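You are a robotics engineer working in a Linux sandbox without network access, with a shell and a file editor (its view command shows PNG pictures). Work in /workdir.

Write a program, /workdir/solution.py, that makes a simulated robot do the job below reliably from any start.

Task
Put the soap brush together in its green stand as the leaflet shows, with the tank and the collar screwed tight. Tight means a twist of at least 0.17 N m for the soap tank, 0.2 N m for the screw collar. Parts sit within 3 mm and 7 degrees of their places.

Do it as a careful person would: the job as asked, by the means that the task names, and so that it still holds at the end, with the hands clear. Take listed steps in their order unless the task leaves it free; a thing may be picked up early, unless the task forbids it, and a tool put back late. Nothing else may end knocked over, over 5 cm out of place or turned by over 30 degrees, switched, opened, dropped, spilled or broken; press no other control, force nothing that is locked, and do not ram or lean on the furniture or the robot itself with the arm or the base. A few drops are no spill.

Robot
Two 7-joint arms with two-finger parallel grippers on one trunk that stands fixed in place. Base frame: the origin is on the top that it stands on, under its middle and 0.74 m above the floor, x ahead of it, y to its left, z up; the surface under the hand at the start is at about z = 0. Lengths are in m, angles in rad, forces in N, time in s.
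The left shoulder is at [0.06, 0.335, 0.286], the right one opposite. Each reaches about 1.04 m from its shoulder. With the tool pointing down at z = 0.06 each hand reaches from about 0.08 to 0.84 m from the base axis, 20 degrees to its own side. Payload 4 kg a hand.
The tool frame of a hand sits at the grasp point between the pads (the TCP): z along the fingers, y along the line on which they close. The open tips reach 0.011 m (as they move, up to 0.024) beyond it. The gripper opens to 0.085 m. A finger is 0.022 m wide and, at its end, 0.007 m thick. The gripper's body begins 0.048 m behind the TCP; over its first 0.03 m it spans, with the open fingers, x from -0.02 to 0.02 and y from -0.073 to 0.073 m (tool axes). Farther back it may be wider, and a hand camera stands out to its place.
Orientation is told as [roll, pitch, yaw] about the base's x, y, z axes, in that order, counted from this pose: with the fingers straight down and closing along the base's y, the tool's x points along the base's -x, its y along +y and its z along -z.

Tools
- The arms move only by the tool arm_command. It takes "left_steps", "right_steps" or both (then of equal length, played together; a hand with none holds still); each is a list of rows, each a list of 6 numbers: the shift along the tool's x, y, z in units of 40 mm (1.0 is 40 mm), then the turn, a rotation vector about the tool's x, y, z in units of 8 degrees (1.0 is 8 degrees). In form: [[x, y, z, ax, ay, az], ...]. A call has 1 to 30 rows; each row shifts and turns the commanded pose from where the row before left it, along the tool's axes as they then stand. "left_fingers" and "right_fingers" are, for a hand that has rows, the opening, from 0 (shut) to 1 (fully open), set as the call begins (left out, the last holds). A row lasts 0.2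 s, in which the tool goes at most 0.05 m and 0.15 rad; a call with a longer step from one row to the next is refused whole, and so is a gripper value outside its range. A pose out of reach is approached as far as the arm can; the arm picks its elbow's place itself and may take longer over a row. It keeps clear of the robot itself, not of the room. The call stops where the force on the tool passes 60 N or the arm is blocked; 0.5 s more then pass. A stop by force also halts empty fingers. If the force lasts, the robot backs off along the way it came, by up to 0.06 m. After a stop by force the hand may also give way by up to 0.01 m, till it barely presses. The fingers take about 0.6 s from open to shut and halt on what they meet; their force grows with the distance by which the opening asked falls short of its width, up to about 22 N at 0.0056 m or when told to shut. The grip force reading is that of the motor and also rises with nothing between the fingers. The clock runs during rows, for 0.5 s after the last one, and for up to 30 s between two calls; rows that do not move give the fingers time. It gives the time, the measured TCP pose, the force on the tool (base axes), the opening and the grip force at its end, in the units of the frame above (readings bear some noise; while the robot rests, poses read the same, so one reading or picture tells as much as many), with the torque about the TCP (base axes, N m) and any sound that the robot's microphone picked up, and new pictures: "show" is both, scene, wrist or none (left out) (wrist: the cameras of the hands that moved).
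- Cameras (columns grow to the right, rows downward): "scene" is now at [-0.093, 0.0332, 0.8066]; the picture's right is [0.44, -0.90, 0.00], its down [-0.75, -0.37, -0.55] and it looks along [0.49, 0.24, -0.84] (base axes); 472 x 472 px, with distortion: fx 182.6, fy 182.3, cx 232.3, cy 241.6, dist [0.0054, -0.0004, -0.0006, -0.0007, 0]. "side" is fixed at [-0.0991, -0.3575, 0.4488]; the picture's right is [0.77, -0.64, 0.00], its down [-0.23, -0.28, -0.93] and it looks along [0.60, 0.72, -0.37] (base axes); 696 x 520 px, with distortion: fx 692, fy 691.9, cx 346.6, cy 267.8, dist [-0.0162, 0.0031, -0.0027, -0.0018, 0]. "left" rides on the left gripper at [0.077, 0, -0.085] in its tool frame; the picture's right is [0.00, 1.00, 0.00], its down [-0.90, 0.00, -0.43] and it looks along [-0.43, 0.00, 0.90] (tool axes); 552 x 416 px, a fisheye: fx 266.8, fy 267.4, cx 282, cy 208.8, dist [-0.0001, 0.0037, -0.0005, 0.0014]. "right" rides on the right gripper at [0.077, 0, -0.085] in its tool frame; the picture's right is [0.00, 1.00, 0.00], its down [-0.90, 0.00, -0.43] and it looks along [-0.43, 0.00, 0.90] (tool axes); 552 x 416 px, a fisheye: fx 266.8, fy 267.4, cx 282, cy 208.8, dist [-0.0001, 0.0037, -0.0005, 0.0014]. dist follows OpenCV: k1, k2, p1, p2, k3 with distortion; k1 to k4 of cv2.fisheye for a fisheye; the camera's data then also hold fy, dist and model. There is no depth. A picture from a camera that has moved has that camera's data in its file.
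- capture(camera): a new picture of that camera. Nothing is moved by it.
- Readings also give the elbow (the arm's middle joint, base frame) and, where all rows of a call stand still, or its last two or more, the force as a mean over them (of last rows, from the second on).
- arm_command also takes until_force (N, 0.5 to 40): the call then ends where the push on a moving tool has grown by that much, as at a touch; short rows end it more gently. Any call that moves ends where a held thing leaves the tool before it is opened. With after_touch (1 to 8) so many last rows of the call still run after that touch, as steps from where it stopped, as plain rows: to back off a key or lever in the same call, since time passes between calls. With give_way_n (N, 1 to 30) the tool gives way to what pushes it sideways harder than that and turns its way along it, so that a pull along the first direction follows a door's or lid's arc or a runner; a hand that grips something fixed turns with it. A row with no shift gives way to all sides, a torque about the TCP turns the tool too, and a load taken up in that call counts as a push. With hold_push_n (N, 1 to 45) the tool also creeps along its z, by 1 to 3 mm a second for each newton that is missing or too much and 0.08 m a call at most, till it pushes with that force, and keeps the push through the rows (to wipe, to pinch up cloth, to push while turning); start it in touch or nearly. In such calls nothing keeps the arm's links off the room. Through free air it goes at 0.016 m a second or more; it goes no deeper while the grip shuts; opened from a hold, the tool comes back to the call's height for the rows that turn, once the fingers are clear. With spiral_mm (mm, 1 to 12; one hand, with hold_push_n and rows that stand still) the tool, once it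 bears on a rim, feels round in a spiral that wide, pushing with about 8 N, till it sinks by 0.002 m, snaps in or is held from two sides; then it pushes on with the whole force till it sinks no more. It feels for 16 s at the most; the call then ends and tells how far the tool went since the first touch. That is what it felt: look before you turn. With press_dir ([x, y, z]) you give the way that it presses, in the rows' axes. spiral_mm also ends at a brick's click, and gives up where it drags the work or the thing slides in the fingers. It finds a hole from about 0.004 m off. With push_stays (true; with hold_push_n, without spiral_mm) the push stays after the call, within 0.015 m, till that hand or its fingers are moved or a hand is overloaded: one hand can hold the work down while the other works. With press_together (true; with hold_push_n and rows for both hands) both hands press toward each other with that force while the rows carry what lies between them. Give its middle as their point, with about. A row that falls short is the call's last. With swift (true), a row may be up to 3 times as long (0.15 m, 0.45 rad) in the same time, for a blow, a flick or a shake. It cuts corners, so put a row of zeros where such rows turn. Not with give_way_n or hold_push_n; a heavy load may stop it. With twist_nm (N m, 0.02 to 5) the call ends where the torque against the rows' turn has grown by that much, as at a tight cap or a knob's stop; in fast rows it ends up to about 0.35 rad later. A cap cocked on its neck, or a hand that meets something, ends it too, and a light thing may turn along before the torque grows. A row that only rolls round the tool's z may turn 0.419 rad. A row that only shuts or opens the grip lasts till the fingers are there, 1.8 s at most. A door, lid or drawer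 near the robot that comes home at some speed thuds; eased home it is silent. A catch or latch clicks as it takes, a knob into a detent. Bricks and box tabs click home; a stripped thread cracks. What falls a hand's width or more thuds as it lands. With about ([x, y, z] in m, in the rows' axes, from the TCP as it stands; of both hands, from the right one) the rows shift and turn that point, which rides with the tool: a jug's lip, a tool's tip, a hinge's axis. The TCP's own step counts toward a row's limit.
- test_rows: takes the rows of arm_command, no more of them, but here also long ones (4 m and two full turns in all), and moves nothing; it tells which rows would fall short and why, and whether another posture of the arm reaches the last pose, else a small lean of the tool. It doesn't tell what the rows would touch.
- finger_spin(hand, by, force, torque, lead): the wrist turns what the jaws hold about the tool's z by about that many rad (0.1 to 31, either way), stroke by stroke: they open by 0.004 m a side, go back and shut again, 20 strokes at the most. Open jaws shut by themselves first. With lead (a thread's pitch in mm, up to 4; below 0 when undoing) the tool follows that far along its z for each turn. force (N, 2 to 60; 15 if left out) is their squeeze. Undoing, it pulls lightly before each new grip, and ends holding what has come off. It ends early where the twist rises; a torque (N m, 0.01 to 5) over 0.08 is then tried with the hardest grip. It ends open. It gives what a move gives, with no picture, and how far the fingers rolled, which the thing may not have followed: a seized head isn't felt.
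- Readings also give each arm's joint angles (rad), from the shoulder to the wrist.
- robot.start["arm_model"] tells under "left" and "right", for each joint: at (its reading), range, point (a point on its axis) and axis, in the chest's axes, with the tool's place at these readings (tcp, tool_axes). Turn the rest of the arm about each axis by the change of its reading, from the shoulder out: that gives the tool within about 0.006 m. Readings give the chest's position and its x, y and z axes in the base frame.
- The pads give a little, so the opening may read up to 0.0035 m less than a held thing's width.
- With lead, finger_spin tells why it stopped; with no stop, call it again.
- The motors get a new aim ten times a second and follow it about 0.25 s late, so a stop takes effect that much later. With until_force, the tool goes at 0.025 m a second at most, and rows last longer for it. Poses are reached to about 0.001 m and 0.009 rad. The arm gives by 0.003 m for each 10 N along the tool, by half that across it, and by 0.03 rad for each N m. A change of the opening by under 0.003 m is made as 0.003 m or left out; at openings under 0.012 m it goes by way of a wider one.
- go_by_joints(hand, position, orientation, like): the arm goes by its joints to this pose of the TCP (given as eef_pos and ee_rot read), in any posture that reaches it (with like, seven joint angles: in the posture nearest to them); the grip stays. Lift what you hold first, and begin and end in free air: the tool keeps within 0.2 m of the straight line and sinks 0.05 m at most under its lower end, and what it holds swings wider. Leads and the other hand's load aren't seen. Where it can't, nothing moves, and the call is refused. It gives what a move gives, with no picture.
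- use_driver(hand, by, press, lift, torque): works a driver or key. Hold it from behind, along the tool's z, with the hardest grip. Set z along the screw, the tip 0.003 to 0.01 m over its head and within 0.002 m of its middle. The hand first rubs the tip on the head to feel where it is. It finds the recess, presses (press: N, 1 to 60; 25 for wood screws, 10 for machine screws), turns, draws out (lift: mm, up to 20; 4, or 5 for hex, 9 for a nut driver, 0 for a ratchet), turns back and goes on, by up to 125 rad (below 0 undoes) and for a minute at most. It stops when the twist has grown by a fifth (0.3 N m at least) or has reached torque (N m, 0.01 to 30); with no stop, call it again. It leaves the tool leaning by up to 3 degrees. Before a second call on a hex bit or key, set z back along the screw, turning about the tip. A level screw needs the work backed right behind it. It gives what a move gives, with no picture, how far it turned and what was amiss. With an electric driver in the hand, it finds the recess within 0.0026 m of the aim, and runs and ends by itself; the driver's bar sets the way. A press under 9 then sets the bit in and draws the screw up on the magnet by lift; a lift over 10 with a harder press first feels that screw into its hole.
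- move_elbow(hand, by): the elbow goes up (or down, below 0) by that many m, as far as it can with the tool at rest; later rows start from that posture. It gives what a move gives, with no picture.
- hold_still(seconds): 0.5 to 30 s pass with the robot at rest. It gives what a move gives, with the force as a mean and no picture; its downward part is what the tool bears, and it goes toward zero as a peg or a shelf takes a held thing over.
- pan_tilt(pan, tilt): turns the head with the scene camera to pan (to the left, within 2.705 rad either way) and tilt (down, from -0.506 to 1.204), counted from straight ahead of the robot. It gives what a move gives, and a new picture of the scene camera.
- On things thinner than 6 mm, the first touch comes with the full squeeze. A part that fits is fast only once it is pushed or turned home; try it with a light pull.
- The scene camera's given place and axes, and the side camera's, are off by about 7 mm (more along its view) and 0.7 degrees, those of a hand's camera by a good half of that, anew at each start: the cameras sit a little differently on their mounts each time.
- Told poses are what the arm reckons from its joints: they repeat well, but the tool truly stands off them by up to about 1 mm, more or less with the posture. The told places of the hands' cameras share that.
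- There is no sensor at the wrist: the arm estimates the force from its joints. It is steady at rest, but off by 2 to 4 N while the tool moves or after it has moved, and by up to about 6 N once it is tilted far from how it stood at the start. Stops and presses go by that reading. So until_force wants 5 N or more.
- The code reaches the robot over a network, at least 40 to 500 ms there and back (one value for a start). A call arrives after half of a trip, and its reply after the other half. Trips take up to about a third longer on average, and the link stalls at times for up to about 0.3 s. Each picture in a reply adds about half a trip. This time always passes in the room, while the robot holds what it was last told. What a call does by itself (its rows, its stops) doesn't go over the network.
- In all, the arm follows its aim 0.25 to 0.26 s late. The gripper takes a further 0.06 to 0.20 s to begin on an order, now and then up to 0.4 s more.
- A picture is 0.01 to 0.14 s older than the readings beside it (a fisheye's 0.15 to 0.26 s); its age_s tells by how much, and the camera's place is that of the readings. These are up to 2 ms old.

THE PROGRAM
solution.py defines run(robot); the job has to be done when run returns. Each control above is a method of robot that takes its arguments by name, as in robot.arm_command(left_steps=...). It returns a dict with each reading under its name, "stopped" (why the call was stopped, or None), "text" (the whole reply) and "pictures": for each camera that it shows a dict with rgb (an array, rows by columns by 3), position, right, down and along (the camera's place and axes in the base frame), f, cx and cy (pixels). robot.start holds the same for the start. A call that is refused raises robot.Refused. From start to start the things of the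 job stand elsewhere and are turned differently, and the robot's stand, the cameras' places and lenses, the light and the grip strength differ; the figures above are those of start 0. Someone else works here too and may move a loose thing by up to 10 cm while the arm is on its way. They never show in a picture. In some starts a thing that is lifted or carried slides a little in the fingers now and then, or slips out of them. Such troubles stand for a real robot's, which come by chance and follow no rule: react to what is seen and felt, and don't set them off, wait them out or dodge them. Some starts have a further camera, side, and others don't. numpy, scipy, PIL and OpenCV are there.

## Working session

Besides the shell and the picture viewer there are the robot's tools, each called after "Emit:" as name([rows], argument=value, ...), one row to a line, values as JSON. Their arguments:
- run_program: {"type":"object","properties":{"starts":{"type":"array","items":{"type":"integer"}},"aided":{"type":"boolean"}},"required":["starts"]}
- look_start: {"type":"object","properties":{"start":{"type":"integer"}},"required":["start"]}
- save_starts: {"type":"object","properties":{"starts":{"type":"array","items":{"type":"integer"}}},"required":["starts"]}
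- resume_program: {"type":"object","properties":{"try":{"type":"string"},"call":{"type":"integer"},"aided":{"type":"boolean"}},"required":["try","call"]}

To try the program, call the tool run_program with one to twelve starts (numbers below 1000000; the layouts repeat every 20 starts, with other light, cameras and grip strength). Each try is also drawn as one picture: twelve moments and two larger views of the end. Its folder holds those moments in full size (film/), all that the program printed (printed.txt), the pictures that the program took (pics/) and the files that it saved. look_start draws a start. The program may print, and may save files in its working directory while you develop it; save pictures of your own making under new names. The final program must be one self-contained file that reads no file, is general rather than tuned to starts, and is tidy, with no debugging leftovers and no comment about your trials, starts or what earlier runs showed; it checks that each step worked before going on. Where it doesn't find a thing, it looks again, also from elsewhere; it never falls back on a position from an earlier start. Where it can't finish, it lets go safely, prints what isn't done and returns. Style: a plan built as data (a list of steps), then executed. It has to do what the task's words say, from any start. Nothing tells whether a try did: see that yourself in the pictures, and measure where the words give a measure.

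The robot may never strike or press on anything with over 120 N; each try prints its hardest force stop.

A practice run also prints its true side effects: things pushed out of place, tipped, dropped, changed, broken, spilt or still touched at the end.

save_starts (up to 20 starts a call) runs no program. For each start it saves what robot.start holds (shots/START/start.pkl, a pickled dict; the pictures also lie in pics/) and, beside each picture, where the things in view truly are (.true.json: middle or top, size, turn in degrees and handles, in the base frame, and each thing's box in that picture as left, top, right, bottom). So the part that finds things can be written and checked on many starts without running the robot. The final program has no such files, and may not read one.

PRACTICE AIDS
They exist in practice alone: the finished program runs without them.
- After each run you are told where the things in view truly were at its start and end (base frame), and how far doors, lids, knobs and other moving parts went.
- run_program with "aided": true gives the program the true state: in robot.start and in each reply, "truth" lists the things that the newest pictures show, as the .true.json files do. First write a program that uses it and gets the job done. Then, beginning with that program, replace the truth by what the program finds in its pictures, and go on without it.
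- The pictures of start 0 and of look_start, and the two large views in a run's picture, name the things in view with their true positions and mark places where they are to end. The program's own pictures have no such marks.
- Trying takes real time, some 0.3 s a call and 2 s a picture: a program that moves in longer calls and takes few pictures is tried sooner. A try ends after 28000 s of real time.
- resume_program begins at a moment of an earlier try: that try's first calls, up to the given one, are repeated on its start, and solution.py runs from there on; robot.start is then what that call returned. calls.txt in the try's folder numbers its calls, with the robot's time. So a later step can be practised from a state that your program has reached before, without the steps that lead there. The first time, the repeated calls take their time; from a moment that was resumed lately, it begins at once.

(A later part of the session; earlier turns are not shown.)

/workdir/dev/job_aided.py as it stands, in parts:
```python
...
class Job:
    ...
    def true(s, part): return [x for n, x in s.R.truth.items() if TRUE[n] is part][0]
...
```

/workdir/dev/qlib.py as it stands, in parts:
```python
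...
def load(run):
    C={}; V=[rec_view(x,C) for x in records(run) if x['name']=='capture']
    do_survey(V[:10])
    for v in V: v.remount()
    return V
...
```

```bash
cd /workdir && cat src/b_parts.py | sed -n 1,120p; cat dev/lib.py | head -40
```

```text
# ---------------------------------------------------------------- the parts

@dataclass(frozen=True, eq=False)
class Part:
    """A turned shape. Its sizes are in mm; heights count from its own foot, `seat` from the table."""

    name: str
    outline: tuple          # half cross-section as (radius, height) corners
    tint: tuple             # its warmth and greenness, less those of the table
    least: float            # a poorer match of this shape and tint is something else
    seat: float             # height of its foot in the finished brush
    least_seated: float = 0.0   # with a poorer match at that height it is not in its seat
    width: float = 0.0      # between the pads when it is held
    tips: float = 0.0       # height of the fingertips when it is held
    guide: float = 0.0      # how far it goes down into or over the part below it
    waist: float = 0.0      # the height at which the fingertips aim when it has fallen over
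    leans: tuple = (90, 180)    # how far its axis is off upright when it has fallen over, degrees
    underside: tuple = ()   # a further tint that it shows when it has fallen over
    coils: int = 0          # how many turns of wire it shows when it lies on its side
    ledge: float = 0.0      # the height at which a part that falls on it comes to rest
    thread: float = 0.0     # how far it sinks while it is screwed home
    tight: float = 0.0      # the twist that it needs, N m
    grip: float = 0.0       # the opening that is asked for to hold it, m; only a soft part is spared the full squeeze
    give: float = 1.7       # how much less than its width the opening may read when it is held

    @property
    def radius(self):
        return max(r for r, _ in self.outline) * MM

    @property
    def height(self):
        return max(z for _, z in self.outline) * MM

    @property
    def broad(self):
        return self.radius > 0.02

    @property
    def size(self):
        """How high it reaches at most, however it rests."""
        return max(self.height, 2 * self.radius)


STAND = Part("stand", ((0, 0), (38, 0), (38, 22), (30, 22), (28, 19), (28, 6), (0, 6)),
             tint=(-0.48, 0.15), least=0.2, seat=0, ledge=12)
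HEAD = Part("bristle head", ((0, 0), (25.5, 0), (25.5, 22), (27, 22), (27, 28), (19, 30), (19, 38), (8.1, 37.6),
                             (7.7, 28.5), (0, 28.5)),
            tint=(-0.75, -0.13), least=0.3, seat=6, least_seated=0.39, width=53.4, tips=21, guide=16, waist=21,
            underside=(-0.2, -0.015), ledge=38)
VALVE = Part("soap valve", ((0, 0), (7, 0), (7.2, 16), (3.7, 16), (3.8, 24.5), (0, 24.5)),
             tint=(0.5, 0), least=0.11, seat=34, least_seated=0.15, width=13.9, tips=11, guide=10, waist=14,
             leans=(90,))
SPRING = Part("pump spring", ((5, 0), (6.6, 0), (6.6, 26), (5, 26)),
              tint=(-0.16, -0.015), least=0.16, seat=50, least_seated=0.16, width=12.9, tips=12, guide=8, waist=14,
              leans=(90,), coils=7)
PISTON = Part("pump piston", ((7.7, 0), (9.7, 0), (9.7, 12), (5.2, 12.7), (5.3, 27.7), (0, 27.7), (0, 10), (7.7, 10)),
              tint=(-0.2, -0.015), least=0.25, seat=66, least_seated=0.34, width=19.1, tips=2, guide=10, waist=14,
              leans=(105, 180))
TANK = Part("soap tank", ((21, 0), (26, 0), (26, 41), (16.7, 44), (16.7, 52), (10.5, 52), (10.5, 42), (21, 40)),
            tint=(-0.45, -0.03), least=0.25, seat=34, least_seated=0.4, width=51.6, tips=20, guide=4.4, waist=24,
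            ledge=43, thread=6, tight=0.17)
BUTTON = Part("pump button", ((0, 0), (16.4, 0), (16.4, 2), (11.2, 2.5), (11.2, 17.6), (8.5, 20.3), (0, 20.3)),
              tint=(-0.05, 0.35), least=0.22, seat=86, least_seated=0.25, width=21, tips=8.5, guide=7, waist=15,
              leans=(108, 180), grip=0.0185, give=8)
COLLAR = Part("screw collar", ((18.7, 0), (22, 0), (22, 14), (12.4, 14), (12.4, 12.5), (18.7, 12.5)),
              tint=(-0.65, -0.13), least=0.3, seat=78, least_seated=0.52, width=43.5, tips=3, guide=4.4, waist=13,
              thread=6, tight=0.2)
PARTS = (STAND, HEAD, VALVE, SPRING, PISTON, TANK, BUTTON, COLLAR)
PITCH = 3 * MM


@dataclass
class Thing:
    """A part where it is: the middle of its foot, and its axis from foot to top."""

    part: Part
    foot: np.ndarray
    axis: np.ndarray

    @property
    def middle(self):
        return self.foot + self.axis * self.part.height / 2

    @property
    def lean(self):
        return math.acos(np.clip(self.axis[2], -1, 1))

    @property
    def lies(self):
        return abs(self.axis[2]) < 0.9

    @property
    def heading(self):
        return math.atan2(self.axis[1], self.axis[0])

    @property
    def bottom(self):
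        """The height of its lowest point."""
        return self.foot[2] + min(z * self.axis[2] - r * math.sin(self.lean) for r, z in self.part.outline) * MM

    def shifted(self, shift):
        return Thing(self.part, self.foot + shift, self.axis)

    def distance(self, points):
        """From each point to the cylinder that encloses the part."""
        offset = points - self.middle
        along = offset @ self.axis
        across = np.linalg.norm(offset - along[:, None] * self.axis, axis=1)
        gaps = np.stack([across - self.part.radius, np.abs(along) - self.part.height / 2])
        return np.linalg.norm(np.maximum(gaps, 0), axis=0) + np.minimum(gaps.max(axis=0), 0)

    def spheres(self):
        """Rows of (x, y, z, radius) that fill the enclosing cylinder."""
        size = min(self.part.radius, self.part.height / 2, 0.012)
        ring = (self.part.radius - size) * across_axis(self.axis, np.arange(8) * math.pi / 4)
        centres = np.vstack([self.foot + self.axis * z + ring for z in (size, self.part.height - size)])
        return np.column_stack([centres, np.full(len(centres), 1.2 * size)])

import glob, pickle, sys, os
sys.path.insert(0, '/workdir')
from mont import mont
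for f in sorted(glob.glob('/workdir/src/[a-z]_*.py')):
    exec(compile(open(f).read(), f, 'exec'))
TRUE = dict(zip(["brush stand","bristle head","soap valve","pump spring","pump piston","soap tank","pump button","screw collar"], PARTS))
def true_things(t):
    return {TRUE[x['name']]: standing(TRUE[x['name']], x['centre'], x['foot_top_z'][0]) for x in (t or []) if x['name'] in TRUE}
def survey_views(s):
    S = pickle.load(open(f'/workdir/runs/020_start{s}/survey.pkl', 'rb'))
    V = []; T = {}; C = {}
    for x in S:
        T.update(true_things(x['truth']))
        if x['hand'] == 'scene': continue
        p, R = np.array(x['pos']), axes_from_angles(x['rot']); v = View(x['pic'], C.setdefault(x['hand'], Camera(x['pic'], p, R)), p, R, 0.0851)
        v.rgb = x['pic']['rgb']; v.hand = x['hand']; V.append(v)
    return V, T
SS = [0,1,2,4,5,7,8,10,12,14,15,17]
def height_picture(room, things):
    im = cv2.applyColorMap((room.heights / 0.28 * 255).astype(np.uint8), cv2.COLORMAP_TURBO)
    im = cv2.resize(im, None, fx=3, fy=3, interpolation=cv2.INTER_NEAREST)
    for t in things:
        cv2.circle(im, (int((t.foot[1] - room.Y[0]) / room.CELL * 3 + 1.5), int((t.foot[0] - room.X[0]) / room.CELL * 3 + 1.5)), int(t.part.radius / room.CELL * 3), (255, 255, 255), 1)
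    return im[::-1, ::-1].copy()
exec(open('/workdir/dev/recorder.py').read())
def records(run): return list(_records(f'/workdir/runs/{run}/replies.pkl'))
def rec_view(x, C):
    h = x['args']['camera']; r = x['readings']; pic = _unpack(x['reply'])['pictures'][h]
    p, R = np.array(r[h + '_eef_pos']), axes_from_angles(r[h + '_ee_rot'])
    v = View(pic, C.setdefault(h, Camera(pic, p, R)), p, R, r[h + '_width'])
    v.rgb = pic['rgb']; v.hand = h; v.tag = x['tag']; v.n = x['n']; v.truth = {TRUE[n]: t for n, t in x['truth'].items()}; v.width = r[h + '_width']
    return v
def true_thing(part, x):
    return Thing(part, np.array(x['centre']) - UP * part.height / 2, UP)
def crop(v, point, half, scale, draw=None):
    c = np.round(v.project(np.array(point))).astype(int)
    im = cv2.copyMakeBorder(v.rgb[..., ::-1].copy(), 400, 400, 400, 400, cv2.BORDER_CONSTANT)
    c = np.clip(c, -200, 700)
    im = im[c[1] + 400 - half:c[1] + 400 + half, c[0] + 400 - half:c[0] + 400 + half]
    im = cv2.resize(im, None, fx=scale, fy=scale, interpolation=cv2.INTER_CUBIC)
```

View /workdir/runs/047_start1015/film.png

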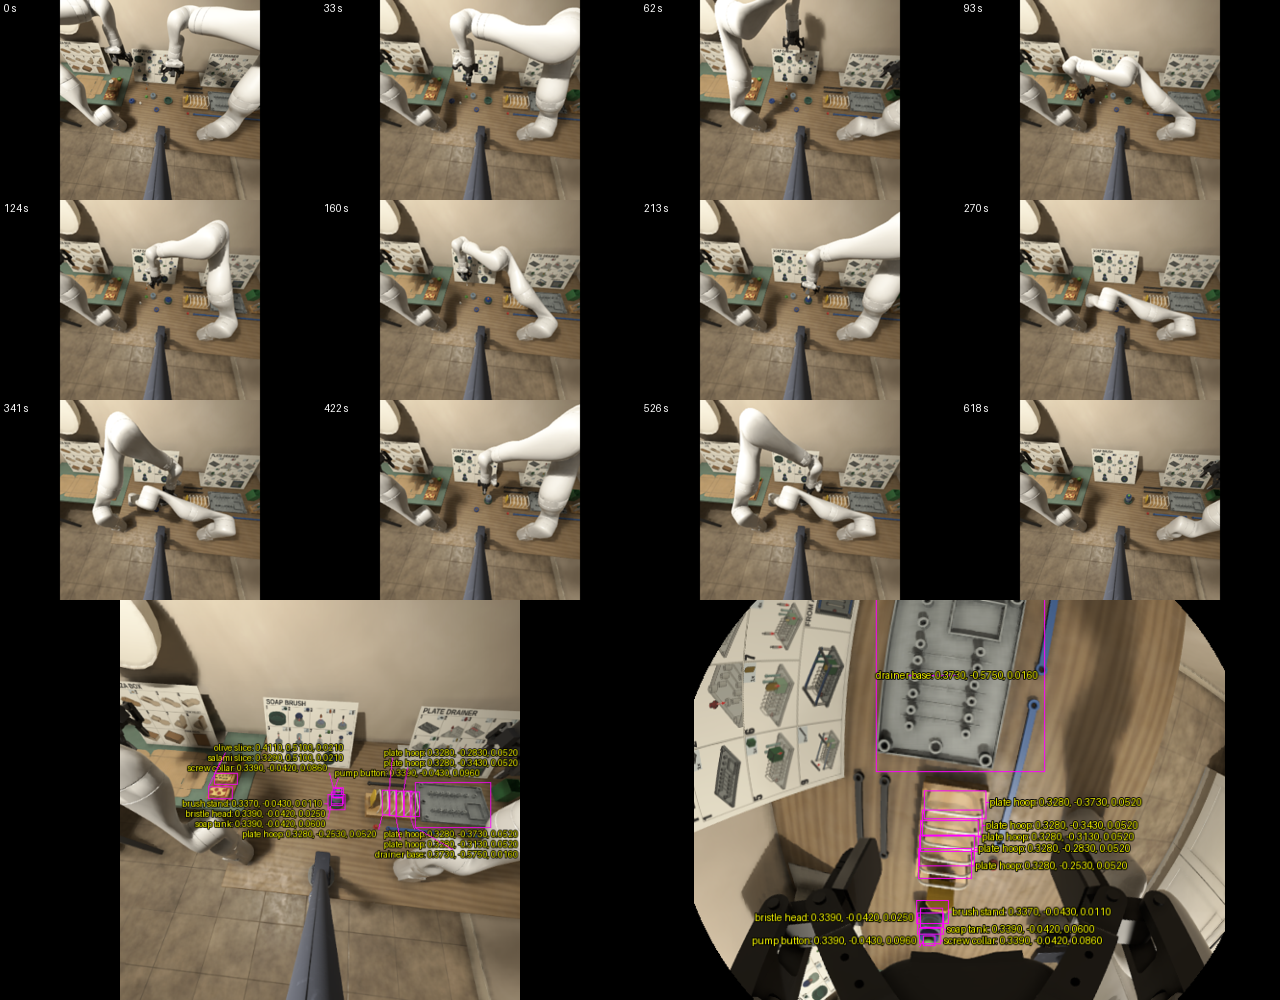

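```bash
cd /workdir && cat > /tmp/off.py <<'E'
import glob,re,numpy as np,collections
rows=[]
for f in sorted(glob.glob('/workdir/runs/04[3-6]_*/log.txt'))+sorted(glob.glob('/workdir/runs/03[5-9]_*/log.txt'))+sorted(glob.glob('/workdir/runs/04[0-2]_*/log.txt')):
    s=open(f).read()
    if 'put together and screwed' not in s: continue
    last={}
    for m in re.finditer(r'(stand|head|valve|spring|piston|tank|button|collar)\((-?\d+),(-?\d+),(-?\d+),(-?\d+),([\d.]+)\)',s):
        last[m[1]]=np.array([float(x) for x in m.groups()[1:]])
    if len(last)==8: rows.append((f,last))
print(len(rows))
for a,b in [('head','stand'),('valve','stand'),('spring','stand'),('piston','stand'),('tank','stand'),('button','stand'),('collar','stand'),('valve','head'),('spring','head'),('tank','head'),('button','head')]:
    d=np.array([np.linalg.norm(l[a][:2]-l[b][:2]) for f,l in rows])
    print(a,b,'rms true ~%.2f'%np.sqrt(max(0,(d**2).mean()-1/3)),sorted(collections.Counter(d.round(1).tolist()).items()))
print('max tilt',{k:max(l[k][4] for f,l in rows) for k in rows[0][1]})
E
python /tmp/off.py; python - <<'E'
import json,glob
d=json.load(open(sorted(glob.glob('/workdir/shots/0/pics/*true.json'))[0]))
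print(json.dumps(d if isinstance(d,list) else d)[:1500])
E
```

```text
96
head stand rms true ~1.20 [(0.0, 5), (1.0, 43), (1.4, 34), (2.0, 10), (2.2, 4)]
valve stand rms true ~1.48 [(0.0, 4), (1.0, 27), (1.4, 33), (2.0, 15), (2.2, 16), (2.8, 1)]
spring stand rms true ~1.85 [(0.0, 2), (1.0, 15), (1.4, 19), (2.0, 22), (2.2, 30), (2.8, 4), (3.0, 1), (3.2, 3)]
piston stand rms true ~1.54 [(0.0, 2), (1.0, 28), (1.4, 27), (2.0, 18), (2.2, 21)]
tank stand rms true ~1.20 [(0.0, 5), (1.0, 43), (1.4, 34), (2.0, 10), (2.2, 4)]
button stand rms true ~1.44 [(0.0, 4), (1.0, 28), (1.4, 36), (2.0, 10), (2.2, 18)]
collar stand rms true ~1.20 [(0.0, 5), (1.0, 43), (1.4, 34), (2.0, 10), (2.2, 4)]
valve head rms true ~0.38 [(0.0, 53), (1.0, 40), (1.4, 3)]
spring head rms true ~0.85 [(0.0, 18), (1.0, 55), (1.4, 23)]
tank head rms true ~0.00 [(0.0, 96)]
button head rms true ~0.42 [(0.0, 50), (1.0, 43), (1.4, 3)]
max tilt {'stand': np.float64(0.0), 'head': np.float64(0.0), 'valve': np.float64(0.0), 'spring': np.float64(0.0), 'piston': np.float64(0.0), 'button': np.float64(0.0), 'tank': np.float64(0.0), 'collar': np.float64(0.0)}
{"time_s": 0.0, "things": [{"name": "brush stand", "centre": [0.35, 0.363, 0.011], "size": [0.076, 0.076, 0.022], "yaw": 145.0, "tilt": 0, "foot_top_z": [0.0, 0.022], "box": [183, 100, 239, 155]}, {"name": "bristle head", "centre": [0.213, 0.323, 0.019], "size": [0.054, 0.054, 0.038], "yaw": 25.0, "tilt": 0, "foot_top_z": [0.0, 0.038], "box": [154, 17, 203, 62]}, {"name": "soap valve", "centre": [0.331, 0.054, 0.013], "size": [0.015, 0.015, 0.025], "yaw": -149.0, "tilt": 0, "foot_top_z": [0.0, 0.025], "box": [54, 131, 67, 142]}, {"name": "pump spring", "centre": [0.197, 0.191, 0.013], "size": [0.014, 0.014, 0.026], "yaw": 69.0, "tilt": 0, "foot_top_z": [0.0, 0.026], "box":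 [96, 38, 117, 55]}, {"name": "pump piston", "centre": [0.44, 0.313, 0.014], "size": [0.019, 0.019, 0.028], "yaw": -111.0, "tilt": 0, "foot_top_z": [0.0, 0.028], "box": [180, 177, 194, 192]}, {"name": "pump button", "centre": [0.383, 0.204, 0.01], "size": [0.033, 0.033, 0.02], "yaw": 48.0, "tilt": 0, "foot_top_z": [0.0, 0.02], "box": [116, 143, 136, 164]}, {"name": "soap tank", "centre": [0.409, 0.106, 0.026], "size": [0.052, 0.052, 0.052], "yaw": -127.0, "tilt": 0, "foot_top_z": [0.0, 0.052], "box": [66, 157, 101, 194]}, {"name": "screw collar", "centre": [0.305, 0.244, 0.007], "size": [0.044, 0.044, 0.014], "yaw": -36.0, "tilt": 0, "foot_top_z": [0.0, 0.014], "box": [123, 90, 155, 123]}, {"name": "caddy divider", "centre": [0.328, -0.143, 0.081], "size": [0.051, 0.004, 0.098], "yaw": 0.0, "tilt": 0, "foot_
```

View /workdir/runs/047_start1014/film.png

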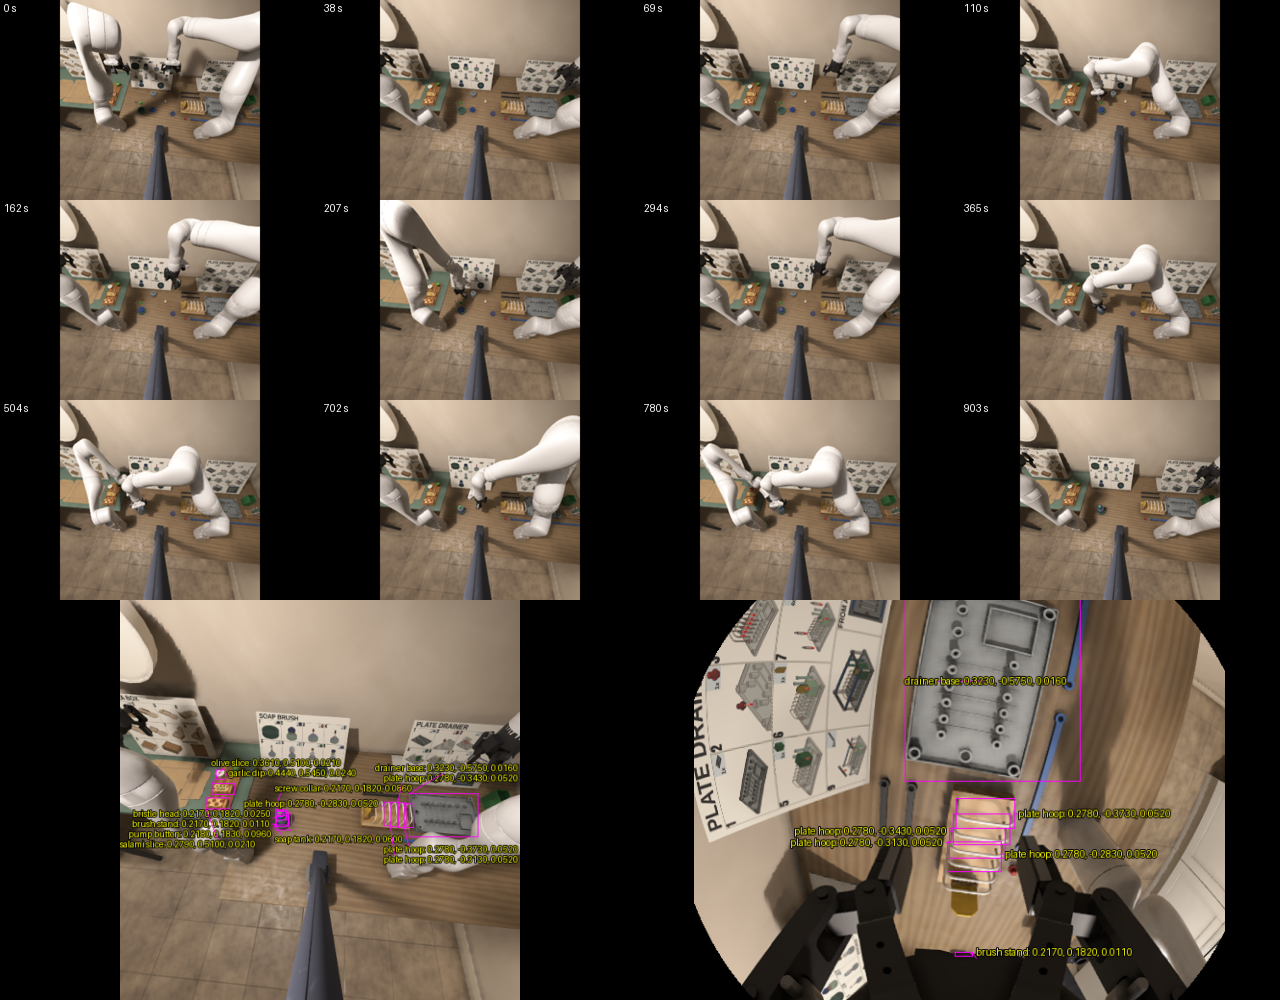

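```bash
cd /workdir && cmp solution.py /tmp/final_v2.py && cmp solution.py runs/047_start1014/solution.py && echo same && grep -c -E "Recorder|pickle|truth" solution.py; cat runs/047_start10*/printed.txt | grep -i setback | cut -c1-110 | sort | uniq -c; cat runs/047_start10*/printed.txt | grep tightened | sort | awk '{print $3,$7}' | tr '\n' ' '
```

```text
same
0
      2 Setback: the pump button is not where it stood.
      2 Setback: the pump spring has slid in the fingers.
      1 Setback: the right hand fell short of its aim (stopped in row 5 (right hand): the held thing left the tool; th
      1 Setback: the right hand fell short of its aim (stopped in row 8 (right hand): the held thing left the tool; th
collar 0.37 collar 0.40 collar 0.41 collar 0.45 collar 0.45 collar 0.45 collar 0.48 collar 0.51 collar 0.51 collar 0.52 collar 0.54 collar 0.62 tank 0.40 tank 0.43 tank 0.47 tank 0.60 tank 0.60 tank 0.60 tank 0.66 tank 0.72 tank 0.87 tank 0.97 tank 0.99 tank 1.04 
```

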